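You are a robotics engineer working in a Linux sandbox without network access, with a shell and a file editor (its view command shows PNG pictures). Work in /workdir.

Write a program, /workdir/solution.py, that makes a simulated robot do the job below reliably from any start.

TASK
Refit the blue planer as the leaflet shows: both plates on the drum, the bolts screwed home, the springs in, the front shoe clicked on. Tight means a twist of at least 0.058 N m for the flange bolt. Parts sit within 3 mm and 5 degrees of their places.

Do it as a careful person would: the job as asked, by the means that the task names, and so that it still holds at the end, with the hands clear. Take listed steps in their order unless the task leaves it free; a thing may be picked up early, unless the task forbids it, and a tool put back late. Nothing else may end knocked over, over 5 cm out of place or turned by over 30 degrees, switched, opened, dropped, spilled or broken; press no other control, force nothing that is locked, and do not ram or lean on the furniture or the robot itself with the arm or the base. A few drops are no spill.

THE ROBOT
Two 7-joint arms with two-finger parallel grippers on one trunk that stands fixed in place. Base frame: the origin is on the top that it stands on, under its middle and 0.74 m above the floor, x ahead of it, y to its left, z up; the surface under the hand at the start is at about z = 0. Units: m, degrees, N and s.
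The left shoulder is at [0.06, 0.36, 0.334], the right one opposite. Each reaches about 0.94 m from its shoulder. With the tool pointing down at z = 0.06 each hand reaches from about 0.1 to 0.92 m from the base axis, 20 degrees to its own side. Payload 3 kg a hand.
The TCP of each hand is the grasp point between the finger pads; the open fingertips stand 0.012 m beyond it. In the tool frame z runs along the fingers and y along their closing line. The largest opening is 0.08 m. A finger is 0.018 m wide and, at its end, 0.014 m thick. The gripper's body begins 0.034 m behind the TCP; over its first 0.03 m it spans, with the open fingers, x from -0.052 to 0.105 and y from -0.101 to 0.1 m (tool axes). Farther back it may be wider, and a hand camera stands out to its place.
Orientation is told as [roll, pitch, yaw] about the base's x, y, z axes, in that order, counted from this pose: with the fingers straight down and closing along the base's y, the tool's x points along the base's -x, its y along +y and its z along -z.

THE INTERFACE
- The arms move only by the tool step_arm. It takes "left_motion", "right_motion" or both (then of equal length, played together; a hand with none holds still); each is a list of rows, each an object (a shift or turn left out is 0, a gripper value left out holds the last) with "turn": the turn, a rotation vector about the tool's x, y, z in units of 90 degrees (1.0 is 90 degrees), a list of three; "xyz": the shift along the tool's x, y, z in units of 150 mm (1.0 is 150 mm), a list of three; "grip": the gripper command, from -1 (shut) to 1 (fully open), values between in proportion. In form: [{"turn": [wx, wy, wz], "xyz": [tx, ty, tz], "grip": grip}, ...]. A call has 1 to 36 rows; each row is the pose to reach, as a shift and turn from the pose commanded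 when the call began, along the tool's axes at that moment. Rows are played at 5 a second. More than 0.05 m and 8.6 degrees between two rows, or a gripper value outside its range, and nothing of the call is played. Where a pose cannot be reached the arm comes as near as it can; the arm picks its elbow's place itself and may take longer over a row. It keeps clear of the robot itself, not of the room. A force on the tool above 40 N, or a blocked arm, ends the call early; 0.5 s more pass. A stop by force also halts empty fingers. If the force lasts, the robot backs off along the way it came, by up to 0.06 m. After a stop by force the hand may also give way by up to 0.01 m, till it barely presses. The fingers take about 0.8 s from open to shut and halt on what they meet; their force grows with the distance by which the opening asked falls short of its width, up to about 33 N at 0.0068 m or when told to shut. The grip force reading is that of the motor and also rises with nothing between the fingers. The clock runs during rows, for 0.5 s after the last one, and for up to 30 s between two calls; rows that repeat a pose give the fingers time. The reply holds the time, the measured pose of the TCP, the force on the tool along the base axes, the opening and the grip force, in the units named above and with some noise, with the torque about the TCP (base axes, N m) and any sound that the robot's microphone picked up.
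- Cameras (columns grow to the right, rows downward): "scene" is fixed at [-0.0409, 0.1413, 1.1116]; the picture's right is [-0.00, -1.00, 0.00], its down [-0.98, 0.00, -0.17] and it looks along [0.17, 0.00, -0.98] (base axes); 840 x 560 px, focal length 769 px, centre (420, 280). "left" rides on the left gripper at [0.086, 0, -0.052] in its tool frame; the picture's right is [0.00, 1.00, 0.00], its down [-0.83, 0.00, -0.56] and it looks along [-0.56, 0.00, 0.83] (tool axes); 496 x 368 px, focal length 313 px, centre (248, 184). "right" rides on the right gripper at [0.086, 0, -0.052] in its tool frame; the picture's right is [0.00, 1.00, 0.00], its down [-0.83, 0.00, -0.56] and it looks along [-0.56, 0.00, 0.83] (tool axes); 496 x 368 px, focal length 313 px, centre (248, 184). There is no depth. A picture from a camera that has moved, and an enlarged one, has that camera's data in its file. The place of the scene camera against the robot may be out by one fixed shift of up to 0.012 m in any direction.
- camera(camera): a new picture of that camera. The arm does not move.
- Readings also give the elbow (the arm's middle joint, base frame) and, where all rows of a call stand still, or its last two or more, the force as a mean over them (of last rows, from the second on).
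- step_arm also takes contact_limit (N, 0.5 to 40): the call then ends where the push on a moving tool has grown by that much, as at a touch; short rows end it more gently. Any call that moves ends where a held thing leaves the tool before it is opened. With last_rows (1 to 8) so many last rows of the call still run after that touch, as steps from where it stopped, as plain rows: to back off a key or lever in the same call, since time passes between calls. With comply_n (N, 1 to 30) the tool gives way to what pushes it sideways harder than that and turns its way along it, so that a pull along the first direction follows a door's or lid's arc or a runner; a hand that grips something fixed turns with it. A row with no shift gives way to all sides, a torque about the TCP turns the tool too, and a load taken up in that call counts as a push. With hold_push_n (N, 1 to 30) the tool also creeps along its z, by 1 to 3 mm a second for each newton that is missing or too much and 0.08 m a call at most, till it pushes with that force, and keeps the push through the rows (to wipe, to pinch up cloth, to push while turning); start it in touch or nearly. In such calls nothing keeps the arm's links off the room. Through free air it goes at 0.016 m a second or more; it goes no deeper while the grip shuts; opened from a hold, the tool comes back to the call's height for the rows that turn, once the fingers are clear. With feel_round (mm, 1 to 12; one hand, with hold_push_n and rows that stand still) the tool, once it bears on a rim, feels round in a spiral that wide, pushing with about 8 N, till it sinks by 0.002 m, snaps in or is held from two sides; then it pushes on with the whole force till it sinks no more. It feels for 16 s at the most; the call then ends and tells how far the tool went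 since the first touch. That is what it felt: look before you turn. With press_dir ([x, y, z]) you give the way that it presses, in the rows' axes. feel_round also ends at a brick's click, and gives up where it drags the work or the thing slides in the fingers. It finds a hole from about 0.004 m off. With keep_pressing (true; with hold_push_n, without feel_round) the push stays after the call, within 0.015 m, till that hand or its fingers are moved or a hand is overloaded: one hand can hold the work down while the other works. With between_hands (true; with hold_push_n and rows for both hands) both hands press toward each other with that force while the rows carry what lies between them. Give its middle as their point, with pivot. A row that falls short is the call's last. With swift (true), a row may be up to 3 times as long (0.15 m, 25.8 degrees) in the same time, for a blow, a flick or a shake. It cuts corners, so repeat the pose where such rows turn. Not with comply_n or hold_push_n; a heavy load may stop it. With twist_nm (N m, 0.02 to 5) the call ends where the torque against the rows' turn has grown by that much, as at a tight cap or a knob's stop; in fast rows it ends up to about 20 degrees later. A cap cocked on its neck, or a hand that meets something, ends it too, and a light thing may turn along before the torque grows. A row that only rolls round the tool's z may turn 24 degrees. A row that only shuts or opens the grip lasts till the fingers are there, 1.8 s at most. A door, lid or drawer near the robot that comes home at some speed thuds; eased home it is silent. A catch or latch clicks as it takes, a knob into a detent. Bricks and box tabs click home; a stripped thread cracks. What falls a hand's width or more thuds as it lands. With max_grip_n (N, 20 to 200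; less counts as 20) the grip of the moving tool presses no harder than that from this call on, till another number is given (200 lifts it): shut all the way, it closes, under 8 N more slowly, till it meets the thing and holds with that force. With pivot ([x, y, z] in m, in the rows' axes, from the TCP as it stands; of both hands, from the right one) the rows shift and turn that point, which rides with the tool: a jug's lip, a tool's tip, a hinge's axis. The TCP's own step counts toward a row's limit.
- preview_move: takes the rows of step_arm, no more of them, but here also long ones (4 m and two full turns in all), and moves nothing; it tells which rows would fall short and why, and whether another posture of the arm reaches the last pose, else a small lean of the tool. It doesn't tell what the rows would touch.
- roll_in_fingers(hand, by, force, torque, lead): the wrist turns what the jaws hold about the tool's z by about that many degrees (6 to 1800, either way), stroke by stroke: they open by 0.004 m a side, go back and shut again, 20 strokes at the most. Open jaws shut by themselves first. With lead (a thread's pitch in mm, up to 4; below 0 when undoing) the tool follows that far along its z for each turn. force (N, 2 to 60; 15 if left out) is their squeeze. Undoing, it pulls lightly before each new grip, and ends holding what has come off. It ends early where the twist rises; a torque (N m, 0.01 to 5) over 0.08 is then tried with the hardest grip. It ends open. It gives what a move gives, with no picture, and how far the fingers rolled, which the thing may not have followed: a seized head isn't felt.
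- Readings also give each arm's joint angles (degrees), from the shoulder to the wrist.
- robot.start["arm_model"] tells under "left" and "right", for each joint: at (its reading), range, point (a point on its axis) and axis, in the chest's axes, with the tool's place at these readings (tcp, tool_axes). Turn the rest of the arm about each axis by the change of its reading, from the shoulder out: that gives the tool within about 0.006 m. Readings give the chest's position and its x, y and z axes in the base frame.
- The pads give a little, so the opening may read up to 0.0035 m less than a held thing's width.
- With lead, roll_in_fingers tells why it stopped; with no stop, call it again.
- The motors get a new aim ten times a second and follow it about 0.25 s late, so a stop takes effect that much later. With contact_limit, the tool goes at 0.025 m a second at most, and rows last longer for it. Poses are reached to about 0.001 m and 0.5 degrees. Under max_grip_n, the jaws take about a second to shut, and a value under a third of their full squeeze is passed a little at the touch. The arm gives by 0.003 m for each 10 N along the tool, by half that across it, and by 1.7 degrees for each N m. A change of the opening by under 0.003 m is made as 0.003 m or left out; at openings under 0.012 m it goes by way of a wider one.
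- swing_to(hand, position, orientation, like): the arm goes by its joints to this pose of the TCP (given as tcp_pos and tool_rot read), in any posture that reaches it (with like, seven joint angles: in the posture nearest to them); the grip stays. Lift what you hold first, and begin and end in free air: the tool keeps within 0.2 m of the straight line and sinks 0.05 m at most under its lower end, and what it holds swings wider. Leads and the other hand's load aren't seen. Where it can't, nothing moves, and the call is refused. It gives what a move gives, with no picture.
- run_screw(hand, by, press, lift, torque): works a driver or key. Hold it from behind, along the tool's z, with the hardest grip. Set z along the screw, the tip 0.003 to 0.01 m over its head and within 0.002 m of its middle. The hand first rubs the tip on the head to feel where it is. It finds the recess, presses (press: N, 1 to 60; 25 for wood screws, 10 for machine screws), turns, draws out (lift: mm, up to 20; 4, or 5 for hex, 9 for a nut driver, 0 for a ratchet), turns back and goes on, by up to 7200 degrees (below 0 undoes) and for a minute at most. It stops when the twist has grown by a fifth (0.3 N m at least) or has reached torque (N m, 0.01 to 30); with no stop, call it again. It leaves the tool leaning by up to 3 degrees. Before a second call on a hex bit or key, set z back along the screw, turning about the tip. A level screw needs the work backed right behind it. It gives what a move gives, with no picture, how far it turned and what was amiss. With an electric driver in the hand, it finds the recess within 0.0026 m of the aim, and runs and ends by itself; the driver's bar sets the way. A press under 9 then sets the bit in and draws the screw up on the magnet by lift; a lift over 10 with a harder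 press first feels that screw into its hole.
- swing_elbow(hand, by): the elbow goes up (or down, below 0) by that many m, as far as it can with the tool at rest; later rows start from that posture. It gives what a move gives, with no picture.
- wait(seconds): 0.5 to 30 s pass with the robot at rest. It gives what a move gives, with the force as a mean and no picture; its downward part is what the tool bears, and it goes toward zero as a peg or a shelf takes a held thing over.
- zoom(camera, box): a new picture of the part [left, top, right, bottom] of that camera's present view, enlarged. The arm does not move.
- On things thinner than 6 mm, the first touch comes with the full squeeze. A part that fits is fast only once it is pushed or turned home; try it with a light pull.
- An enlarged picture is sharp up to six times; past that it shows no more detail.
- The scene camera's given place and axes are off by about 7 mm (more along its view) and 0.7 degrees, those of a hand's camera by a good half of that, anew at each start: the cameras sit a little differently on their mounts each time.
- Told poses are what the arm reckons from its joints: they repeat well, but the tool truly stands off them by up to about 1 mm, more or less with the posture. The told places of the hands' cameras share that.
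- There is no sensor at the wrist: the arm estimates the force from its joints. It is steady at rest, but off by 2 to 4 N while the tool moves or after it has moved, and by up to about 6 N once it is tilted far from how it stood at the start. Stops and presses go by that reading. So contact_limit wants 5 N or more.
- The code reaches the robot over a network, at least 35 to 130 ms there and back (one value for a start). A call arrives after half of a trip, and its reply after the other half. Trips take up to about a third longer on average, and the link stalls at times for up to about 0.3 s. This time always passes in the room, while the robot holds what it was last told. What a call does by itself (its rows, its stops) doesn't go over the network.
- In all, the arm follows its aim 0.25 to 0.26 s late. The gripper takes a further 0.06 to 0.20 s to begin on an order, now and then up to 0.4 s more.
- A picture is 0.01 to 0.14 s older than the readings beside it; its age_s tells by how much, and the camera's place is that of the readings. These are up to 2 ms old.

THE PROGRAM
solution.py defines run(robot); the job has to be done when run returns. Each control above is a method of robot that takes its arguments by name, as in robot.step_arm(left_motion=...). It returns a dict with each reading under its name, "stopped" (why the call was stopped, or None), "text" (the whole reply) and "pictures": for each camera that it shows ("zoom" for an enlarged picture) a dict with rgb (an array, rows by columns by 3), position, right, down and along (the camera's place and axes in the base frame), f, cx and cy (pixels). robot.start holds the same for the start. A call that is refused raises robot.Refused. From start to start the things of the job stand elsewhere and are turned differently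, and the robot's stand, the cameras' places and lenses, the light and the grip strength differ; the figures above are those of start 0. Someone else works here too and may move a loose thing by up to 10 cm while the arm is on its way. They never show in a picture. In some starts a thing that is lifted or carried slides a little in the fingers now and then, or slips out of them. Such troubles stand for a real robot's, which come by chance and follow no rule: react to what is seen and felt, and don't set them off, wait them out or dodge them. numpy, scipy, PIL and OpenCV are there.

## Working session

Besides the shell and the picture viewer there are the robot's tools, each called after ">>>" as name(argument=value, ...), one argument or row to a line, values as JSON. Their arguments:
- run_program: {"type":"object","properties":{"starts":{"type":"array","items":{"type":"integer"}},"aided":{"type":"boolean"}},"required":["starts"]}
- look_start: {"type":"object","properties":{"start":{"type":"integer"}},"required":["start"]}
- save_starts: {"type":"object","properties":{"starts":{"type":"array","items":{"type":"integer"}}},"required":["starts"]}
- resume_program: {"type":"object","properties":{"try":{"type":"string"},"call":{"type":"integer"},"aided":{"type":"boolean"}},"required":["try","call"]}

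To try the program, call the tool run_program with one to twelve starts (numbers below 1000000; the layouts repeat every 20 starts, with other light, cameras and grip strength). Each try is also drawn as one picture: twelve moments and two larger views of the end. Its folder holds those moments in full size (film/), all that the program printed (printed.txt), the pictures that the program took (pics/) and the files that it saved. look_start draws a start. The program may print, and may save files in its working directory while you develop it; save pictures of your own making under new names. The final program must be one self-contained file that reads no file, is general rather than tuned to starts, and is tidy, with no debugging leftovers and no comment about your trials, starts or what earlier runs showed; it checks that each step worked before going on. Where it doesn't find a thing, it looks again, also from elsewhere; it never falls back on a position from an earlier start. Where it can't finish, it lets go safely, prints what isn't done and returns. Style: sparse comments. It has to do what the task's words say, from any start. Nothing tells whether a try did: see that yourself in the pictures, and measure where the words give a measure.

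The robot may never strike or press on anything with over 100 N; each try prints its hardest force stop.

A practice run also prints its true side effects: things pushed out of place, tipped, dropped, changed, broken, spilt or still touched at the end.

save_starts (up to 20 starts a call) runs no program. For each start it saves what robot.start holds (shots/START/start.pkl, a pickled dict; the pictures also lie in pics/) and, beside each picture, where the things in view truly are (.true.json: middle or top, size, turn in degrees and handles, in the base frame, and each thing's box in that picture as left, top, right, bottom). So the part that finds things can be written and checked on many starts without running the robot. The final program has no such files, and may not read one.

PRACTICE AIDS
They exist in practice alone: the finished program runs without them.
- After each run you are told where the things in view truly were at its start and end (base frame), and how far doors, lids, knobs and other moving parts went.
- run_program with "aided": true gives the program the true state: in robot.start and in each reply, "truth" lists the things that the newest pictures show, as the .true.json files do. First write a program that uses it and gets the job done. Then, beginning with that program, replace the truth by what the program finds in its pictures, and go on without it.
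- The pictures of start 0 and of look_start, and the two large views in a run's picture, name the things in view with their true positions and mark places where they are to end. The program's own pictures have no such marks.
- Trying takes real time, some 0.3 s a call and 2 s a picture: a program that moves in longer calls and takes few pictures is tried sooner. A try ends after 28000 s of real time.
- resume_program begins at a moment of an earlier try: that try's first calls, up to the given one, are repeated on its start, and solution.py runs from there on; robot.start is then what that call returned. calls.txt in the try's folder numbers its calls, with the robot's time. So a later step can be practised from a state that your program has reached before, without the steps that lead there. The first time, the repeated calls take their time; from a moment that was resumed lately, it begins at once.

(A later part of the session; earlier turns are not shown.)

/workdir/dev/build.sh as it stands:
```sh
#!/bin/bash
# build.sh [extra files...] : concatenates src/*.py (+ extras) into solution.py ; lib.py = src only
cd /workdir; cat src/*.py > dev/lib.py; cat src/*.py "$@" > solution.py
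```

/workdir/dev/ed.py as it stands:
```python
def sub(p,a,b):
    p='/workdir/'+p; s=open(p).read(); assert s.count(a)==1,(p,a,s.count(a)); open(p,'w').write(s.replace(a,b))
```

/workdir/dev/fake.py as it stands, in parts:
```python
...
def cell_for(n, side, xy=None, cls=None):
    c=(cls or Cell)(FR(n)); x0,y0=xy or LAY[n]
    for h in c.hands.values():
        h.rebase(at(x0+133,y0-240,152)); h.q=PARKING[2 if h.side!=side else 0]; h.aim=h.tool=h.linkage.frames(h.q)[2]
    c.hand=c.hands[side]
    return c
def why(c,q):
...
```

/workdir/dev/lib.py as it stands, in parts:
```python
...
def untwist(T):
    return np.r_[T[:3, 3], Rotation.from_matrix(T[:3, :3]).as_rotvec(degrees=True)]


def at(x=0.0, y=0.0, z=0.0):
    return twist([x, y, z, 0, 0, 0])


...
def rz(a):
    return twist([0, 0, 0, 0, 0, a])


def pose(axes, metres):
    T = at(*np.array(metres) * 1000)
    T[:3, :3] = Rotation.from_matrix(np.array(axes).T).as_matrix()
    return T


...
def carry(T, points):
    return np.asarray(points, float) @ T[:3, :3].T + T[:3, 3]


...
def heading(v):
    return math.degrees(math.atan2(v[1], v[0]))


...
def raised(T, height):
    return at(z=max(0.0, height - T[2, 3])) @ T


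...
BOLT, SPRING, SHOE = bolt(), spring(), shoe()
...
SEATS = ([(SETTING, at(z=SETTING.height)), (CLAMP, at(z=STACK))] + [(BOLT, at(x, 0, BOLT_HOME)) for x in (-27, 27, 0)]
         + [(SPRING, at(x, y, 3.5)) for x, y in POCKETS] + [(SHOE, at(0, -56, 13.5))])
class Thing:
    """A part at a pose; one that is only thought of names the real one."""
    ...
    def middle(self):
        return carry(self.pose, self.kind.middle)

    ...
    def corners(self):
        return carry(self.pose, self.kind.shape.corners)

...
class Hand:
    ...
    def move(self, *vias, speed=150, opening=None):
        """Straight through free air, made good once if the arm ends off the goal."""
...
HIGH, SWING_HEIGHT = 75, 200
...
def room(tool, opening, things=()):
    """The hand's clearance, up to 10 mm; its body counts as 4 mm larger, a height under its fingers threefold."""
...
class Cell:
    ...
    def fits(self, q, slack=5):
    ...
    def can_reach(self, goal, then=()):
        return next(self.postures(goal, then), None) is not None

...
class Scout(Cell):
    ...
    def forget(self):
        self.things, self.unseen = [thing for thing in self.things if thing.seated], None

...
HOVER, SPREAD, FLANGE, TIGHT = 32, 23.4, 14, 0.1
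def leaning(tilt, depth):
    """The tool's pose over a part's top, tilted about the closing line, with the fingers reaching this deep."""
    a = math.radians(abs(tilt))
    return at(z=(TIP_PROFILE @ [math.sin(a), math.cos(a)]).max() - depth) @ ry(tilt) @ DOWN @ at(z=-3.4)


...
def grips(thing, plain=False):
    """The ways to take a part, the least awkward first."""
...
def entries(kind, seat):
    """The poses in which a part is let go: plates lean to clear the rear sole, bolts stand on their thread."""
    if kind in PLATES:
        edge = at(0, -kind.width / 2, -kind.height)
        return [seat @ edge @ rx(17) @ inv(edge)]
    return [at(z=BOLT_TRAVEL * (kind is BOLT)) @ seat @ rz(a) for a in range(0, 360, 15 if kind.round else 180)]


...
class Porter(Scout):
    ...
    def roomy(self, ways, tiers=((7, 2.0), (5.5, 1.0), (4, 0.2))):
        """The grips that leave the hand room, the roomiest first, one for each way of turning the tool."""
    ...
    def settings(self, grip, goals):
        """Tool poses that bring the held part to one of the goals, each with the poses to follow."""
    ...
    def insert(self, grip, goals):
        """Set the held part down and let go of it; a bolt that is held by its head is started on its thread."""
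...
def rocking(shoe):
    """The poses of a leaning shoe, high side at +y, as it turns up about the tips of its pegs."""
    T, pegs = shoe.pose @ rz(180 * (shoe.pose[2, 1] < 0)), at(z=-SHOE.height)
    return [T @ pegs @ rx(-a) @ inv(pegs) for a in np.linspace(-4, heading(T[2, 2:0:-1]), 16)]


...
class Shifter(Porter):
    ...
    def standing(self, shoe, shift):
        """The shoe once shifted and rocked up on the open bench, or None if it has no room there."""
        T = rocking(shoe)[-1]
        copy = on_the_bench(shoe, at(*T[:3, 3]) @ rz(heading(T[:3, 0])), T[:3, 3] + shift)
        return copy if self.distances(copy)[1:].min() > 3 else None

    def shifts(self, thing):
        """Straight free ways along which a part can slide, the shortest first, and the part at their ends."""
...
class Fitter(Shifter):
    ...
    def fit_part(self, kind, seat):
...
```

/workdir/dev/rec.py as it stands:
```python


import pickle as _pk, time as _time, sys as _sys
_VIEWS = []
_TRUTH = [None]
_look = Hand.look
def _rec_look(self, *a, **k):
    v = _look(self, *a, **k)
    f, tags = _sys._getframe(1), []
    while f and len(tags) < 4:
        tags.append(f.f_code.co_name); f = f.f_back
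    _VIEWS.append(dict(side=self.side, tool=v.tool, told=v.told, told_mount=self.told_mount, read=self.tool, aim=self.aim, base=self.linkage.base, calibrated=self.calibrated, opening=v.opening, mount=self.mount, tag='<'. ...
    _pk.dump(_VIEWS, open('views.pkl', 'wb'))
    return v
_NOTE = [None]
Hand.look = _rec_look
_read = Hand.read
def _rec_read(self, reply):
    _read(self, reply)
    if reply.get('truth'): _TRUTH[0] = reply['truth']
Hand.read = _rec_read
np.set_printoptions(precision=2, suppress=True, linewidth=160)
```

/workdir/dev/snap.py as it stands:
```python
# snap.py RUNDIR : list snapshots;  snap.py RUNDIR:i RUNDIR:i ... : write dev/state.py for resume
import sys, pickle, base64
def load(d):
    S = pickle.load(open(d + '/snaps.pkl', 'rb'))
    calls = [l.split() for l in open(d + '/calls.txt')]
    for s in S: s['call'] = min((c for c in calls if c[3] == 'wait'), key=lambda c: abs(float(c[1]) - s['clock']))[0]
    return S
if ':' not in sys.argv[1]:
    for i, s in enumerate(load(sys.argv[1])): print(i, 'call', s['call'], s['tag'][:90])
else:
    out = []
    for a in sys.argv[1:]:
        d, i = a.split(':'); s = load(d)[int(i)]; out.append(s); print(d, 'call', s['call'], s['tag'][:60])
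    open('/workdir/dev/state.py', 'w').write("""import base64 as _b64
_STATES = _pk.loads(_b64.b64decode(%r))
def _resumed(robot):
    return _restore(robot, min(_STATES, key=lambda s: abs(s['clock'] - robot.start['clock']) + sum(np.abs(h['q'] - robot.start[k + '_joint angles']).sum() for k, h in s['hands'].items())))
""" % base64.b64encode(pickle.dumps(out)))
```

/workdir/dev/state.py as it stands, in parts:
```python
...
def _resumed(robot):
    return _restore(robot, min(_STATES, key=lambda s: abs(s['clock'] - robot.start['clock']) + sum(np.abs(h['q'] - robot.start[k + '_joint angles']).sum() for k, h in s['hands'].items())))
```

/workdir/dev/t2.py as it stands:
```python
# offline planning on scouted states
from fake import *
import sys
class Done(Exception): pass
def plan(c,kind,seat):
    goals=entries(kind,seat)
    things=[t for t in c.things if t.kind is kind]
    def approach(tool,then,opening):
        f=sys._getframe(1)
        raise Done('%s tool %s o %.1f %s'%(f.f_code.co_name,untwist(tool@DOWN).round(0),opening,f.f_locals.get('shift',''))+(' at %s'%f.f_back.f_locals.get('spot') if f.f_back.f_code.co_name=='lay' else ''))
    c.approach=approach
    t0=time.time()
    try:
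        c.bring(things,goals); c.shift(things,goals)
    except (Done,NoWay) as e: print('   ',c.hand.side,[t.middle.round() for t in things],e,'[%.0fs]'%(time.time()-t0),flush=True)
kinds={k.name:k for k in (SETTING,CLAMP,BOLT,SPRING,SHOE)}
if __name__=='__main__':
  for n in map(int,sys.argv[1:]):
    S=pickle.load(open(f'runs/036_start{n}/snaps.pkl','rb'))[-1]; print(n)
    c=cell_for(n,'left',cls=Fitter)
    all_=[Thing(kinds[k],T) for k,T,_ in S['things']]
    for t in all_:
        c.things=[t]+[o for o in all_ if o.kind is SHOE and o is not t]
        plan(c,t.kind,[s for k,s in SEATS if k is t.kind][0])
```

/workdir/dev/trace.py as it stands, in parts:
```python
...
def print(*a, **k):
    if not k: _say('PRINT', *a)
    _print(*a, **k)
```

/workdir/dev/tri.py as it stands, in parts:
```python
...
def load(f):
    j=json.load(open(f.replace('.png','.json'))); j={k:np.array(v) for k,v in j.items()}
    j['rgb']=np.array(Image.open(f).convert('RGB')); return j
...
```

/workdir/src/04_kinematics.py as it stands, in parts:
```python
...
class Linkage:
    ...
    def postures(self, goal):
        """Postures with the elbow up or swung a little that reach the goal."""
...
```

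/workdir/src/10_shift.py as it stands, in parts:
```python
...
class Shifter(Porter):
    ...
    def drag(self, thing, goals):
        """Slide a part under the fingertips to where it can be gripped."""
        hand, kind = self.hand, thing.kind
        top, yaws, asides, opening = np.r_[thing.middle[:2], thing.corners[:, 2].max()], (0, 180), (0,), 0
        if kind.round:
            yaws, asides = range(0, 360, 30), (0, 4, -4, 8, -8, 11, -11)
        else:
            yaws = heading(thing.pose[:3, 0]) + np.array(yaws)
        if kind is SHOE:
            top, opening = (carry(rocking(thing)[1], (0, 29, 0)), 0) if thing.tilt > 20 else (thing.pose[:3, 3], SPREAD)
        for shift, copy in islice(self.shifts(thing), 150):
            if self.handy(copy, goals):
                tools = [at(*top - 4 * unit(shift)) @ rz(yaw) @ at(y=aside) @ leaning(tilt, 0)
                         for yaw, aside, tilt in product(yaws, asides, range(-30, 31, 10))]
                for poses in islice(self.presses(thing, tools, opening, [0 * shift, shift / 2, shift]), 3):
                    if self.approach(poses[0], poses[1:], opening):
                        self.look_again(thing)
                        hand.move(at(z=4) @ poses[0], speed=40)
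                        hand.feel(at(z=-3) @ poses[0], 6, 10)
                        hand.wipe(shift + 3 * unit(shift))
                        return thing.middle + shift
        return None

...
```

```bash
cd /workdir && nproc && dev/build.sh && cat > dev/t3.py <<'E'
from t2 import *
n=12
S=pickle.load(open(f'runs/036_start{n}/snaps.pkl','rb'))[-1]
for side in ('left','right'):
    c=cell_for(n,side,cls=Fitter)
    all_=[Thing(kinds[k],T) for k,T,_ in S['things']]
    shoe=[t for t in all_ if t.kind is SHOE][0]
    c.things=[shoe]
    print(side,untwist(shoe.pose).round(1),shoe.middle, shoe.tilt)
    goals=entries(SHOE,SEATS[-1][1])
    print('standing',c.standing(shoe,np.zeros(3)))
    k=0
    for shift,copy in islice(c.shifts(shoe),150):
        ways=list(islice(c.roomy(grips(copy,plain=True),[(7,3.5)]),12))
        print(shift,copy.middle.round(),len(ways),[int(c.can_reach(at(z=HOVER)@g.tool,[g.tool])) for g in ways],[int(any(c.settings(g,goals))) for g in ways])
E
python3 dev/t3.py
```

```text
2
left [-144.6 -150.9 -121.9   39.2  -21.8  -72.1] [-134.44 -146.65 -134.25] 41.797689544732584
standing None
[  0. -24.   0.] [-123. -170. -136.] 12 [0, 0, 0, 0, 0, 0, 0, 0, 0, 0, 0, 0] [1, 1, 1, 1, 1, 1, 1, 1, 1, 1, 1, 1]
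[-12. -24.   0.] [-135. -170. -136.] 12 [0, 0, 0, 0, 0, 0, 0, 0, 0, 0, 0, 0] [1, 1, 1, 1, 1, 1, 1, 1, 1, 1, 1, 1]
[ 12. -24.   0.] [-111. -170. -136.] 12 [0, 0, 0, 0, 0, 0, 0, 0, 0, 0, 0, 0] [1, 1, 1, 1, 1, 1, 1, 1, 1, 1, 1, 1]
[-24. -24.   0.] [-147. -170. -136.] 12 [0, 0, 0, 0, 0, 0, 0, 0, 0, 0, 0, 0] [1, 1, 1, 1, 1, 1, 1, 1, 1, 1, 1, 1]
[ 24. -24.   0.] [ -99. -170. -136.] 12 [1, 1, 1, 0, 0, 1, 0, 0, 0, 0, 0, 1] [1, 1, 1, 1, 1, 1, 1, 1, 1, 1, 1, 1]
[  0. -36.   0.] [-123. -182. -136.] 12 [0, 0, 0, 0, 0, 0, 0, 0, 0, 0, 0, 0] [1, 1, 1, 1, 1, 1, 1, 1, 1, 1, 1, 1]
[-12. -36.   0.] [-135. -182. -136.] 12 [0, 0, 0, 0, 0, 0, 0, 0, 0, 0, 0, 0] [1, 1, 1, 1, 1, 1, 1, 1, 1, 1, 1, 1]
[ 12. -36.   0.] [-111. -182. -136.] 12 [0, 0, 0, 0, 0, 0, 0, 0, 0, 0, 0, 0] [1, 1, 1, 1, 1, 1, 1, 1, 1, 1, 1, 1]
[-36. -24.   0.] [-159. -170. -136.] 12 [0, 0, 0, 0, 0, 0, 0, 0, 0, 0, 0, 0] [1, 1, 1, 1, 1, 1, 1, 1, 1, 1, 1, 1]
[-24. -36.   0.] [-147. -182. -136.] 12 [0, 0, 0, 0, 0, 0, 0, 0, 0, 0, 0, 0] [1, 1, 1, 1, 1, 1, 1, 1, 1, 1, 1, 1]
[ 24. -36.   0.] [ -99. -182. -136.] 12 [0, 0, 0, 0, 0, 0, 0, 0, 0, 0, 0, 0] [1, 1, 1, 1, 1, 1, 1, 1, 1, 1, 1, 1]
[ 36. -24.   0.] [ -87. -170. -136.] 12 [1, 1, 0, 1, 1, 1, 1, 1, 1, 0, 1, 1] [1, 1, 1, 1, 1, 1, 1, 1, 1, 1, 1, 1]
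[  0. -48.   0.] [-123. -194. -136.] 12 [0, 0, 0, 0, 0, 0, 0, 0, 0, 0, 0, 0] [1, 1, 1, 1, 1, 1, 1, 1, 1, 1, 1, 1]
[-12. -48.   0.] [-135. -194. -136.] 12 [0, 0, 0, 0, 0, 0, 0, 0, 0, 0, 0, 0] [1, 1, 1, 1, 1, 1, 1, 1, 1, 1, 1, 1]
[ 12. -48.   0.] [-111. -194. -136.] 12 [0, 0, 0, 0, 0, 0, 0, 0, 0, 0, 0, 0] [1, 1, 1, 1, 1, 1, 1, 1, 1, 1, 1, 1]
[ 48. -12.   0.] [ -75. -158. -136.] 10 [0, 1, 1, 1, 0, 1, 1, 1, 1, 1] [1, 1, 1, 1, 1, 1, 1, 1, 1, 1]
[ 36. -36.   0.] [ -87. -182. -136.] 12 [1, 1, 1, 1, 1, 1, 0, 0, 1, 0, 0, 0] [1, 1, 1, 1, 1, 1, 1, 1, 1, 1, 1, 1]
[ 24. -48.   0.] [ -99. -194. -136.] 12 [0, 0, 0, 0, 0, 0, 0, 0, 0, 0, 0, 0] [1, 1, 1, 1, 1, 1, 1, 1, 1, 1, 1, 1]
[ 48. -24.   0.] [ -75. -170. -136.] 12 [1, 1, 0, 1, 1, 1, 1, 1, 1, 0, 1, 1] [1, 1, 1, 1, 1, 1, 1, 1, 1, 1, 1, 1]
[  0. -60.   0.] [-123. -206. -136.] 11 [0, 0, 0, 0, 0, 0, 0, 0, 0, 0, 0] [1, 1, 1, 1, 1, 1, 1, 1, 1, 1, 1]
[ 36. -48.   0.] [ -87. -194. -136.] 12 [0, 0, 1, 0, 0, 1, 1, 0, 1, 0, 0, 1] [1, 1, 1, 1, 1, 1, 1, 1, 1, 1, 1, 1]
[ 48. -36.   0.] [ -75. -182. -136.] 12 [1, 1, 0, 1, 1, 1, 0, 1, 1, 1, 0, 0] [1, 1, 1, 1, 1, 1, 1, 1, 1, 1, 1, 1]
[60.  0.  0.] [ -63. -146. -136.] 8 [0, 1, 1, 1, 1, 1, 1, 1] [1, 1, 1, 1, 1, 1, 1, 1]
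[-12. -60.   0.] [-135. -206. -136.] 11 [0, 0, 0, 0, 0, 0, 0, 0, 0, 0, 0] [1, 1, 1, 1, 1, 1, 1, 1, 1, 1, 1]
[ 12. -60.   0.] [-111. -206. -136.] 11 [0, 0, 0, 0, 0, 0, 0, 0, 0, 0, 0] [1, 1, 1, 1, 1, 1, 1, 1, 1, 1, 1]
[ 60. -12.   0.] [ -63. -158. -136.] 10 [0, 1, 1, 1, 0, 1, 1, 1, 1, 1] [1, 1, 1, 1, 1, 1, 1, 1, 1, 1]
[ 24. -60.   0.] [ -99. -206. -136.] 11 [0, 0, 0, 0, 0, 0, 0, 0, 0, 0, 0] [1, 1, 1, 1, 1, 1, 1, 1, 1, 1, 1]
[ 60. -24.   0.] [ -63. -170. -136.] 12 [1, 1, 0, 1, 1, 1, 1, 1, 0, 0, 0, 1] [1, 1, 1, 1, 1, 1, 1, 1, 1, 1, 1, 1]
[ 48. -48.   0.] [ -75. -194. -136.] 12 [1, 1, 1, 1, 1, 1, 0, 1, 1, 1, 0, 1] [1, 1, 1, 1, 1, 1, 1, 1, 1, 1, 1, 1]
[ 36. -60.   0.] [ -87. -206. -136.] 11 [0, 0, 0, 0, 0, 0, 0, 0, 0, 0, 1] [1, 1, 1, 1, 1, 1, 1, 1, 1, 1, 1]
[ 60. -36.   0.] [ -63. -182. -136.] 12 [1, 1, 0, 1, 1, 1, 0, 1, 1, 1, 0, 0] [1, 1, 1, 1, 1, 1, 1, 1, 1, 1, 1, 1]
[ 48. -60.   0.] [ -75. -206. -136.] 11 [1, 1, 1, 1, 1, 1, 1, 1, 1, 0, 1] [1, 1, 1, 1, 1, 1, 1, 1, 1, 1, 1]
[ 60. -48.   0.] [ -63. -194. -136.] 12 [1, 1, 1, 1, 1, 1, 0, 1, 1, 1, 0, 1] [1, 1, 1, 1, 1, 1, 1, 1, 1, 1, 1, 1]
[ 60. -60.   0.] [ -63. -206. -136.] 11 [1, 1, 1, 1, 1, 1, 0, 1, 1, 0, 1] [1, 1, 1, 1, 1, 1, 1, 1, 1, 1, 1]
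right [-144.6 -150.9 -121.9   39.2  -21.8  -72.1] [-134.44 -146.65 -134.25] 41.797689544732584
standing None
[  0. -24.   0.] [-123. -170. -136.] 12 [0, 0, 0, 0, 0, 0, 0, 0, 0, 0, 0, 0] [1, 1, 1, 1, 1, 1, 1, 1, 1, 1, 1, 1]
[-12. -24.   0.] [-135. -170. -136.] 12 [0, 0, 0, 0, 0, 0, 0, 0, 0, 0, 0, 0] [1, 1, 1, 1, 1, 1, 1, 1, 1, 1, 1, 1]
[ 12. -24.   0.] [-111. -170. -136.] 12 [0, 0, 0, 0, 0, 0, 0, 0, 0, 0, 0, 0] [1, 1, 1, 1, 1, 1, 1, 1, 1, 1, 1, 1]
[-24. -24.   0.] [-147. -170. -136.] 12 [0, 0, 0, 0, 0, 0, 0, 0, 0, 0, 0, 0] [1, 1, 1, 1, 1, 1, 1, 1, 1, 1, 1, 1]
[ 24. -24.   0.] [ -99. -170. -136.] 12 [0, 0, 0, 0, 0, 0, 0, 0, 0, 0, 0, 0] [1, 1, 1, 1, 1, 1, 1, 1, 1, 1, 1, 1]
[  0. -36.   0.] [-123. -182. -136.] 12 [0, 0, 0, 0, 0, 0, 0, 0, 0, 0, 0, 0] [1, 1, 1, 1, 1, 1, 1, 1, 1, 1, 1, 1]
[-12. -36.   0.] [-135. -182. -136.] 12 [0, 0, 0, 0, 0, 0, 0, 0, 0, 0, 0, 0] [1, 1, 1, 1, 1, 1, 1, 1, 1, 1, 1, 1]
[ 12. -36.   0.] [-111. -182. -136.] 12 [0, 0, 0, 0, 0, 0, 0, 0, 0, 0, 0, 0] [1, 1, 1, 1, 1, 1, 1, 1, 1, 1, 1, 1]
[-36. -24.   0.] [-159. -170. -136.] 12 [0, 0, 0, 0, 0, 0, 0, 0, 0, 0, 0, 0] [1, 1, 1, 1, 1, 1, 1, 1, 1, 1, 1, 1]
[-24. -36.   0.] [-147. -182. -136.] 12 [0, 0, 0, 0, 0, 0, 0, 0, 0, 0, 0, 0] [1, 1, 1, 1, 1, 1, 1, 1, 1, 1, 1, 1]
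[ 24. -36.   0.] [ -99. -182. -136.] 12 [0, 0, 0, 0, 0, 0, 0, 0, 0, 0, 0, 0] [1, 1, 1, 1, 1, 1, 1, 1, 1, 1, 1, 1]
[ 36. -24.   0.] [ -87. -170. -136.] 12 [0, 0, 0, 0, 0, 0, 0, 0, 0, 0, 0, 0] [1, 1, 1, 1, 1, 1, 1, 1, 1, 1, 1, 1]
[  0. -48.   0.] [-123. -194. -136.] 12 [0, 0, 0, 0, 0, 0, 0, 0, 0, 0, 0, 0] [1, 1, 1, 1, 1, 1, 1, 1, 1, 1, 1, 1]
[-12. -48.   0.] [-135. -194. -136.] 12 [0, 0, 0, 0, 0, 0, 0, 0, 0, 0, 0, 0] [1, 1, 1, 1, 1, 1, 1, 1, 1, 1, 1, 1]
[ 12. -48.   0.] [-111. -194. -136.] 12 [0, 0, 0, 0, 0, 0, 0, 0, 0, 0, 0, 0] [1, 1, 1, 1, 1, 1, 1, 1, 1, 1, 1, 1]
[ 48. -12.   0.] [ -75. -158. -136.] 10 [0, 0, 0, 0, 0, 0, 0, 0, 0, 0] [1, 1, 1, 1, 1, 1, 1, 1, 1, 1]
[ 36. -36.   0.] [ -87. -182. -136.] 12 [0, 0, 0, 0, 0, 0, 0, 0, 0, 0, 0, 0] [1, 1, 1, 1, 1, 1, 1, 1, 1, 1, 1, 1]
[ 24. -48.   0.] [ -99. -194. -136.] 12 [0, 0, 0, 0, 0, 0, 0, 0, 0, 0, 0, 0] [1, 1, 1, 1, 1, 1, 1, 1, 1, 1, 1, 1]
[ 48. -24.   0.] [ -75. -170. -136.] 12 [0, 0, 0, 0, 0, 0, 0, 0, 0, 0, 0, 0] [1, 1, 1, 1, 1, 1, 1, 1, 1, 1, 1, 1]
[  0. -60.   0.] [-123. -206. -136.] 11 [0, 0, 0, 0, 0, 0, 0, 0, 0, 0, 0] [1, 1, 1, 1, 1, 1, 1, 1, 1, 1, 1]
[ 36. -48.   0.] [ -87. -194. -136.] 12 [0, 0, 0, 0, 0, 0, 0, 0, 0, 0, 0, 0] [1, 1, 1, 1, 1, 1, 1, 1, 1, 1, 1, 1]
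[ 48. -36.   0.] [ -75. -182. -136.] 12 [0, 0, 0, 0, 0, 0, 0, 0, 0, 0, 0, 0] [1, 1, 1, 1, 1, 1, 1, 1, 1, 1, 1, 1]
[60.  0.  0.] [ -63. -146. -136.] 8 [0, 0, 0, 0, 0, 0, 0, 0] [1, 1, 1, 1, 1, 1, 1, 1]
[-12. -60.   0.] [-135. -206. -136.] 11 [0, 0, 0, 0, 0, 0, 0, 0, 0, 0, 0] [1, 1, 1, 1, 1, 1, 1, 1, 1, 1, 1]
[ 12. -60.   0.] [-111. -206. -136.] 11 [0, 0, 0, 0, 0, 0, 0, 0, 0, 0, 0] [1, 1, 1, 1, 1, 1, 1, 1, 1, 1, 1]
[ 60. -12.   0.] [ -63. -158. -136.] 10 [0, 0, 0, 0, 0, 0, 0, 0, 0, 0] [1, 1, 1, 1, 1, 1, 1, 1, 1, 1]
[ 24. -60.   0.] [ -99. -206. -136.] 11 [0, 0, 0, 0, 0, 0, 0, 0, 0, 0, 0] [1, 1, 1, 1, 1, 1, 1, 1, 1, 1, 1]
[ 60. -24.   0.] [ -63. -170. -136.] 12 [0, 0, 0, 0, 0, 0, 0, 0, 0, 0, 0, 0] [1, 1, 1, 1, 1, 1, 1, 1, 1, 1, 1, 1]
[ 48. -48.   0.] [ -75. -194. -136.] 12 [0, 0, 0, 0, 0, 0, 0, 0, 0, 0, 0, 0] [1, 1, 1, 1, 1, 1, 1, 1, 1, 1, 1, 1]
[ 36. -60.   0.] [ -87. -206. -136.] 11 [0, 0, 0, 0, 0, 0, 0, 0, 0, 0, 0] [1, 1, 1, 1, 1, 1, 1, 1, 1, 1, 1]
[ 60. -36.   0.] [ -63. -182. -136.] 12 [0, 0, 0, 0, 0, 0, 0, 0, 0, 0, 0, 0] [1, 1, 1, 1, 1, 1, 1, 1, 1, 1, 1, 1]
[ 48. -60.   0.] [ -75. -206. -136.] 11 [0, 0, 0, 0, 0, 0, 0, 0, 0, 0, 0] [1, 1, 1, 1, 1, 1, 1, 1, 1, 1, 1]
[ 60. -48.   0.] [ -63. -194. -136.] 12 [0, 0, 0, 0, 0, 0, 0, 0, 0, 0, 0, 0] [1, 1, 1, 1, 1, 1, 1, 1, 1, 1, 1, 1]
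[ 60. -60.   0.] [ -63. -206. -136.] 11 [0, 0, 0, 0, 0, 0, 0, 0, 0, 0, 0] [1, 1, 1, 1, 1, 1, 1, 1, 1, 1, 1]
```

View /workdir/shots/12/pics/000_scene.png

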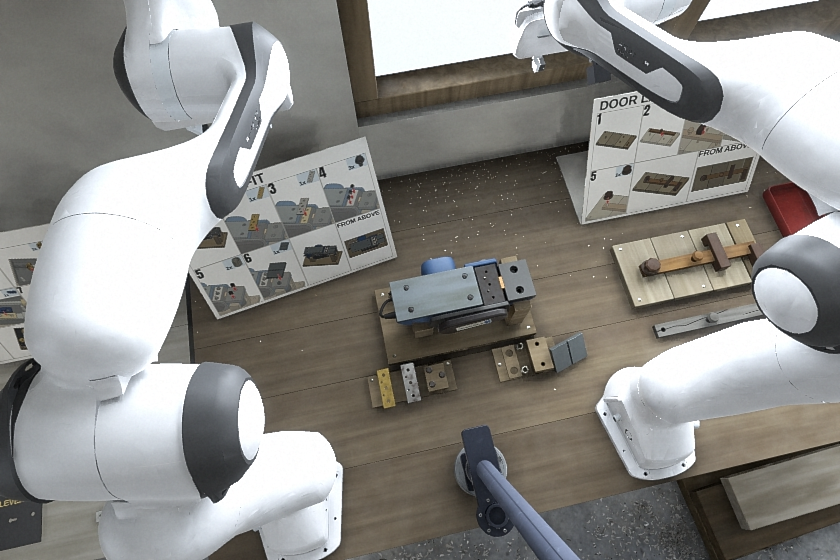

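```bash
cd /workdir && cat > dev/t3.py <<'E'
from t2 import *
n=12
S=pickle.load(open(f'runs/036_start{n}/snaps.pkl','rb'))[-1]
for side in ('left','right'):
    c=cell_for(n,side,cls=Fitter)
    all_=[Thing(kinds[k],T) for k,T,_ in S['things']]
    shoe=[t for t in all_ if t.kind is SHOE][0]
    c.things=[shoe]
    top=carry(rocking(shoe)[1], (0, 29, 0)); print(side,top)
    for yaw in range(-180,180,30):
      for tilt in (-30,0,30):
        T=at(*top)@rz(yaw)@leaning(tilt,0)
        qs=list(c.hand.linkage.postures(T))
        best=max(qs,key=lambda q:(c.fits(q),min(why(c,q)['others']-24,why(c,q)['own']-30,why(c,q)['slack']-5))) if qs else None
        print(yaw,tilt,'room %.1f'%room(T,0),c.can_reach(at(z=HOVER)@T,[T]),why(c,best) if qs else None)
E
python3 dev/t3.py
```

```text
left [-123.89 -146.85 -102.85]
-180 -30 room 0.3 True {'q': array([  62.,   40.,    9.,  102.,   28.,   52., -131.]), 'slack': 59, 'free': 24, 'others': 75, 'post': 150, 'foot': 180, 'own': 359}
-180 0 room 10.0 True {'q': array([ 58.,  37.,  18., 112., -19.,  34., -91.]), 'slack': 62, 'free': 69, 'others': 53, 'post': 137, 'foot': 155, 'own': 319}
-180 30 room 10.0 False {'q': array([ 95.,  36., -15., 113., -39.,  35., -63.]), 'slack': 63, 'free': 109, 'others': -15, 'post': 56, 'foot': 99, 'own': 306}
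-150 -30 room -22.3 False {'q': array([  39.,   41.,   34.,  116.,   19.,   27., -102.]), 'slack': 58, 'free': 1, 'others': 92, 'post': 211, 'foot': 145, 'own': 339}
-150 0 room -4.7 True {'q': array([ 58.,  37.,  18., 112., -19.,  34., -61.]), 'slack': 62, 'free': 60, 'others': 65, 'post': 137, 'foot': 140, 'own': 319}
-150 30 room 10.0 False {'q': array([ 90.,  41.,  -8., 101., -27.,  54., -47.]), 'slack': 58, 'free': 118, 'others': -46, 'post': 51, 'foot': 138, 'own': 329}
-120 -30 room -9.7 False {'q': array([ 49.,  37.,  29., 121.,  47.,   8., -96.]), 'slack': 41, 'free': -27, 'others': 61, 'post': 167, 'foot': 131, 'own': 342}
-120 0 room -2.7 True {'q': array([ 58.,  37.,  18., 112., -19.,  34., -31.]), 'slack': 62, 'free': 38, 'others': 67, 'post': 137, 'foot': 150, 'own': 319}
-120 30 room 10.0 False {'q': array([ 56.,  52.,  33.,  87., -44.,  80., -15.]), 'slack': 47, 'free': 101, 'others': -7, 'post': 152, 'foot': 165, 'own': 337}
-90 -30 room -9.4 False {'q': array([ 56.,  37.,  22., 128.,  16., -12., -35.]), 'slack': 21, 'free': 3, 'others': 73, 'post': 92, 'foot': 82, 'own': 314}
-90 0 room 10.0 False {'q': array([ 77.,  35.,   0., 112.,   0.,  33., -13.]), 'slack': 64, 'free': 33, 'others': 43, 'post': 106, 'foot': 156, 'own': 331}
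-90 30 room 10.0 False {'q': array([ 51.,  58.,  38.,  79., -35.,  86.,   6.]), 'slack': 41, 'free': 80, 'others': 1, 'post': 172, 'foot': 192, 'own': 348}
-60 -30 room -8.1 False {'q': array([ 98.,  37., -19., 129.,   5., -12.,  20.]), 'slack': 21, 'free': 45, 'others': 34, 'post': 43, 'foot': 47, 'own': 306}
-60 0 room -1.1 False {'q': array([ 77.,  35.,   0., 112.,   0.,  33.,  17.]), 'slack': 64, 'free': 48, 'others': 20, 'post': 106, 'foot': 136, 'own': 331}
-60 30 room 10.0 False {'q': array([73., 50.,  1., 81.,  6., 78., 12.]), 'slack': 49, 'free': 57, 'others': 13, 'post': 99, 'foot': 183, 'own': 365}
-30 -30 room 10.0 False {'q': array([103.,  36., -27., 121., -47.,  11.,  99.]), 'slack': 20, 'free': 85, 'others': 9, 'post': 48, 'foot': 64, 'own': 279}
-30 0 room -4.1 True {'q': array([ 77.,  35.,   0., 112.,   0.,  33.,  47.]), 'slack': 64, 'free': 69, 'others': 24, 'post': 106, 'foot': 146, 'own': 331}
-30 30 room -6.6 True {'q': array([67., 46.,  5., 90., 17., 68., 31.]), 'slack': 53, 'free': 41, 'others': 44, 'post': 127, 'foot': 190, 'own': 365}
0 -30 room 10.0 False {'q': array([ 95.,  36., -15., 113., -39.,  35., 117.]), 'slack': 2, 'free': 98, 'others': -15, 'post': 56, 'foot': 99, 'own': 306}
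0 0 room 10.0 False {'q': array([ 58.,  37.,  18., 112., -19.,  34.,  89.]), 'slack': 30, 'free': 69, 'others': 48, 'post': 137, 'foot': 155, 'own': 319}
0 30 room -0.3 True {'q': array([ 62.,  40.,   9., 102.,  28.,  52.,  49.]), 'slack': 59, 'free': 24, 'others': 75, 'post': 150, 'foot': 180, 'own': 359}
30 -30 room 10.0 False {'q': array([112.,  46., -33., 102.,  -5.,  50., 119.]), 'slack': 0, 'free': 111, 'others': -46, 'post': -1, 'foot': 138, 'own': 341}
30 0 room 10.0 False {'q': array([ 77.,  35.,   0., 112.,   0.,  33., 107.]), 'slack': 12, 'free': 69, 'others': 16, 'post': 106, 'foot': 140, 'own': 331}
30 30 room 10.0 False {'q': array([ 57.,  36.,  16., 114.,  40.,  32.,  65.]), 'slack': 54, 'free': 1, 'others': 61, 'post': 165, 'foot': 145, 'own': 353}
60 -30 room 10.0 False {'q': array([  55.,   53.,   34.,   87.,  -44.,   80., -195.]), 'slack': 14, 'free': 109, 'others': -7, 'post': 154, 'foot': 165, 'own': 337}
60 0 room 10.0 False {'q': array([  40.,   43.,   38.,  110.,  -40.,   41., -198.]), 'slack': 11, 'free': 69, 'others': 22, 'post': 152, 'foot': 150, 'own': 310}
60 30 room 4.5 True {'q': array([ 51.,  36.,  27., 121.,  49.,   9.,  83.]), 'slack': 36, 'free': 12, 'others': 60, 'post': 167, 'foot': 131, 'own': 343}
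90 -30 room 10.0 False {'q': array([  51.,   58.,   38.,   79.,  -35.,   86., -174.]), 'slack': 35, 'free': 83, 'others': 1, 'post': 172, 'foot': 205, 'own': 348}
90 0 room 10.0 False {'q': array([  58.,   37.,   18.,  112.,  -19.,   34., -181.]), 'slack': 28, 'free': 69, 'others': 43, 'post': 137, 'foot': 157, 'own': 319}
90 30 room -11.3 True {'q': array([  61.,   37.,    9.,  127.,  -31.,  -13., -172.]), 'slack': 20, 'free': 14, 'others': 73, 'post': 98, 'foot': 55, 'own': 279}
120 -30 room 10.0 False {'q': array([  73.,   50.,    1.,   81.,    6.,   78., -168.]), 'slack': 41, 'free': 79, 'others': 13, 'post': 99, 'foot': 212, 'own': 365}
120 0 room -1.1 False {'q': array([  77.,   35.,    0.,  112.,    0.,   33., -163.]), 'slack': 46, 'free': 69, 'others': 20, 'post': 106, 'foot': 166, 'own': 331}
120 30 room -7.9 False {'q': array([  98.,   37.,  -19.,  129.,    5.,  -12., -160.]), 'slack': 21, 'free': 68, 'others': 34, 'post': 43, 'foot': 47, 'own': 306}
150 -30 room -6.8 True {'q': array([  67.,   46.,    5.,   90.,   17.,   68., -149.]), 'slack': 53, 'free': 58, 'others': 44, 'post': 127, 'foot': 212, 'own': 365}
150 0 room -4.2 True {'q': array([  77.,   35.,    0.,  112.,    0.,   33., -133.]), 'slack': 64, 'free': 69, 'others': 24, 'post': 106, 'foot': 166, 'own': 331}
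150 30 room 10.0 False {'q': array([103.,  36., -27., 121., -47.,  11., -81.]), 'slack': 44, 'free': 85, 'others': 9, 'post': 48, 'foot': 64, 'own': 279}
right [-123.89 -146.85 -102.85]
-180 -30 room 0.3 False {'q': array([   4.,   -3.,   30.,  174.,   29.,   38., -174.]), 'slack': 7, 'free': -7, 'others': 449, 'post': 249, 'foot': 180, 'own': 72}
-180 0 room 10.0 False None
-180 30 room 10.0 False None
-150 -30 room -22.3 False {'q': array([  38.,   -1.,    1.,  172.,    7.,   39., -178.]), 'slack': 9, 'free': -11, 'others': 429, 'post': 211, 'foot': 145, 'own': 92}
-150 0 room -4.7 False None
-150 30 room 10.0 False None
-120 -30 room -9.7 False {'q': array([ 109.,   -3.,  -67.,  172.,  -18.,   39., -180.]), 'slack': 9, 'free': 12, 'others': 378, 'post': 189, 'foot': 131, 'own': 48}
-120 0 room -2.7 False None
-120 30 room 10.0 False None
-90 -30 room -9.4 False None
-90 0 room 10.0 False None
-90 30 room 10.0 False None
-60 -30 room -8.1 False None
-60 0 room -1.1 False None
-60 30 room 10.0 False None
-30 -30 room 10.0 False None
-30 0 room -4.1 False None
-30 30 room -6.6 False None
0 -30 room 10.0 False None
0 0 room 10.0 False None
0 30 room -0.3 False {'q': array([  4.,  -3.,  30., 174.,  29.,  38.,   6.]), 'slack': 7, 'free': 24, 'others': 450, 'post': 249, 'foot': 180, 'own': 72}
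30 -30 room 10.0 False None
30 0 room 10.0 False None
30 30 room 10.0 False {'q': array([ 38.,  -1.,   1., 172.,   7.,  39.,   2.]), 'slack': 9, 'free': 1, 'others': 429, 'post': 211, 'foot': 145, 'own': 61}
60 -30 room 10.0 False None
60 0 room 10.0 False None
60 30 room 4.5 False {'q': array([109.,  -3., -67., 172., -18.,  39.,   0.]), 'slack': 9, 'free': 12, 'others': 378, 'post': 189, 'foot': 131, 'own': 48}
90 -30 room 10.0 False None
90 0 room 10.0 False None
90 30 room -11.3 False None
120 -30 room 10.0 False None
120 0 room -1.1 False None
120 30 room -7.9 False None
150 -30 room -6.8 False None
150 0 room -4.2 False None
150 30 room 10.0 False None
```

```bash
cd /workdir && cat dev/ed.py && python3 - <<'E'
import sys; sys.path.insert(0,'dev')
from ed import sub
sub('src/10_shift.py','''        top, yaws, asides, opening = np.r_[thing.middle[:2], thing.corners[:, 2].max()], (0, 180), (0,), 0
        if kind.round:
            yaws, asides = range(0, 360, 30), (0, 4, -4, 8, -8, 11, -11)
        else:
            yaws = heading(thing.pose[:3, 0]) + np.array(yaws)
''','''        top, opening = np.r_[thing.middle[:2], thing.corners[:, 2].max()], 0
        yaws, asides = range(0, 360, 30), (0, 4, -4, 8, -8, 11, -11) if kind.round else (0,)
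''')
E
dev/build.sh; python3 dev/t2.py 12 0 5 7 8 16 18 6
```

```text
def sub(p,a,b):
    p='/workdir/'+p; s=open(p).read(); assert s.count(a)==1,(p,a,s.count(a)); open(p,'w').write(s.replace(a,b))
12
    left [array([-134., -147., -134.])] drag tool [-126. -144.  -90.    0.   10.    0.] o 0.0 [ 24. -24.   0.] [1s]
    left [array([-105.,  -55., -138.])] drag tool [-103.  -51. -116.    0.  -20.    0.] o 0.0 [-48.   0.   0.] [32s]
    left [array([-156.,  -52., -138.])] bring tool [-158.  -51. -124.  -10.   -8.   75.] o 35.0  [1s]
0
    left [array([-137., -162., -138.])] drag tool [-138. -148.  -94.   -0.   -0. -120.] o 0.0 [  0. -12.   0.] [1s]
    left [array([-130.,  -63., -138.])] drag tool [-126.  -53. -117.    0.   -0.    0.] o 0.0 [-27.   9.   0.] [49s]
    left [array([-115.,  -33., -138.])] bring tool [-117.  -33. -124.    6.   -1.  -15.] o 35.0  [1s]
5
    left [array([-147., -128., -134.])] drag tool [-143. -121.  -89.    0.   -0.    0.] o 0.0 [-36. -24.   0.] [1s]
    left [array([-152.,  -32., -138.])] bring tool [-152.  -32. -124.    0.   -0.   29.] o 35.0  [1s]
    left [array([-113.,  -32., -138.])] bring tool [-114.  -31. -124.  -12.  -20.    3.] o 35.0  [4s]
7
    left [array([-138., -163., -138.])] drag tool [-139. -149.  -95.    0.   -0.    0.] o 0.0 [  0. -12.   0.] [1s]
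    left [array([-127.,  -60., -138.])] drag tool [-123.  -50. -117.    0.   -0.    0.] o 0.0 [-27.   6.   0.] [44s]
    left [array([-114.,  -31., -138.])] bring tool [-116.  -32. -124.    1.  -10.   11.] o 35.0  [1s]
8
    left [array([-125., -153., -138.])] drag tool [-127. -139.  -95.    0.   -0.    0.] o 0.0 [  0. -24.   0.] [1s]
    left [array([-115.,  -30., -138.])] bring tool [-117.  -30. -124.    0.  -10.    3.] o 35.0  [1s]
    left [array([-152.,  -32., -138.])] bring tool [-152.  -32. -124.    0.   -0.   -3.] o 35.0  [1s]
16
    left [array([-136., -146., -134.])] drag tool [-139. -138.  -89.   -0.   -0.  -30.] o 0.0 [  0. -36.   0.] [0s]
    left [array([-153.,  -57., -138.])] bring tool [-155.  -57. -124.    9.   -9.  -89.] o 35.0  [2s]
    left [array([-114.,  -31., -138.])] bring tool [-115.  -31. -123.   -0.  -20.   -1.] o 35.0  [1s]
18
    left [array([-145., -142., -134.])] drag tool [-143. -133.  -89.    0.   -0.    0.] o 0.0 [-12. -24.   0.] [0s]
    left [array([-152.,  -32., -138.])] bring tool [-152.  -32. -124.    0.   -0.   -2.] o 35.0  [1s]
    left [array([-132.,  -63., -138.])] drag tool [-129.  -53. -117.    0.   -0.    0.] o 0.0 [-21.   9.   0.] [49s]
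6
    left [array([-126., -145., -133.])] bring tool [-126. -148. -110.    6.    6.  -89.] o 65.0  [0s]
    left [array([-115.,  -31., -138.])] bring tool [-117.  -31. -124.   -0.  -10.   -1.] o 35.0  [1s]
    left [array([-128.,  -61., -138.])] drag tool [-124.  -51. -117.    0.   -0.    0.] o 0.0 [-27.   6.   0.] [49s]
```

```bash
cd /workdir && cat dev/x3.py && python3 dev/snap.py runs/036_start0:-1 runs/036_start5:-1 runs/036_start12:-1 runs/036_start16:-1 runs/036_start18:-1 runs/036_start7:-1 runs/036_start8:-1 runs/036_start6:-1 && cat > dev/x4.py <<'E'
def run(robot):
    c = _resumed(robot)
    c.forget()
    for kind, seat in SEATS[5:]:
        try: c.fit_part(kind, seat)
        except Trouble as t: print(t)
    c.hand.move(raised(c.hand.aim, SWING_HEIGHT))
E
dev/build.sh dev/rec.py dev/trace.py dev/state.py dev/x4.py; ls runs | tail -5
```

```text
def run(robot):
    f = Fitter(robot)
    f.bring_out('left')
    f.seek(SHOE)
    f.seek(SPRING)
    for t in f.things: _say(_show(f, t), untwist(t.pose))
    f.hand.move(raised(f.hand.aim, HIGH))
    f.hand.read(robot.wait(seconds=0.5)); _snap(f, 'scouted')
runs/036_start0 call 55 scouted
runs/036_start5 call 43 scouted
runs/036_start12 call 59 scouted
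runs/036_start16 call 50 scouted
runs/036_start18 call 44 scouted
runs/036_start7 call 46 scouted
runs/036_start8 call 47 scouted
runs/036_start6 call 46 scouted
038_start18
039_start7
040_start5
041_start5
042_start7
```

>>> resume_program(
  try="036_start12",
  call=59,
  aided=true,
)

```text
start 12: the program ran to its end; ended at 723 s after 368 calls; force stops 3, the hardest at 40 N; side effects: none; picture: runs/043_start12/film.png
truly, at the start (base frame, m): setting plate middle [0.194, 0.15, 0.021], turned -90.0 degrees; drum clamp plate middle [0.194, 0.098, 0.022], turned -90.0 degrees; shoe spring middle [0.17, -0.142, 0.014], turned -103.0 degrees; shoe spring middle [0.221, -0.145, 0.014], turned -84.0 degrees; flange bolt middle [0.181, 0.055, 0.022], turned -90.0 degrees; flange bolt middle [0.211, 0.055, 0.022], turned -90.0 degrees; flange bolt middle [0.196, 0.031, 0.022], turned -90.0 degrees; front shoe middle [0.193, -0.237, 0.018], turned -168.0 degrees; planer leaflet middle [0.549, 0.291, 0.133], turned -81.0 degrees
truly, at the end (base frame, m): setting plate middle [0.194, 0.15, 0.021], turned -90.0 degrees; drum clamp plate middle [0.194, 0.098, 0.022], turned -90.0 degrees; flange bolt middle [0.181, 0.055, 0.022], turned -90.0 degrees; flange bolt middle [0.211, 0.055, 0.022], turned -90.0 degrees; flange bolt middle [0.196, 0.031, 0.022], turned -90.0 degrees; front shoe middle [0.327, -0.146, 0.149], turned 90.0 degrees; pivot nut middle [0.327, -0.47, 0.049], turned -90.0 degrees
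```

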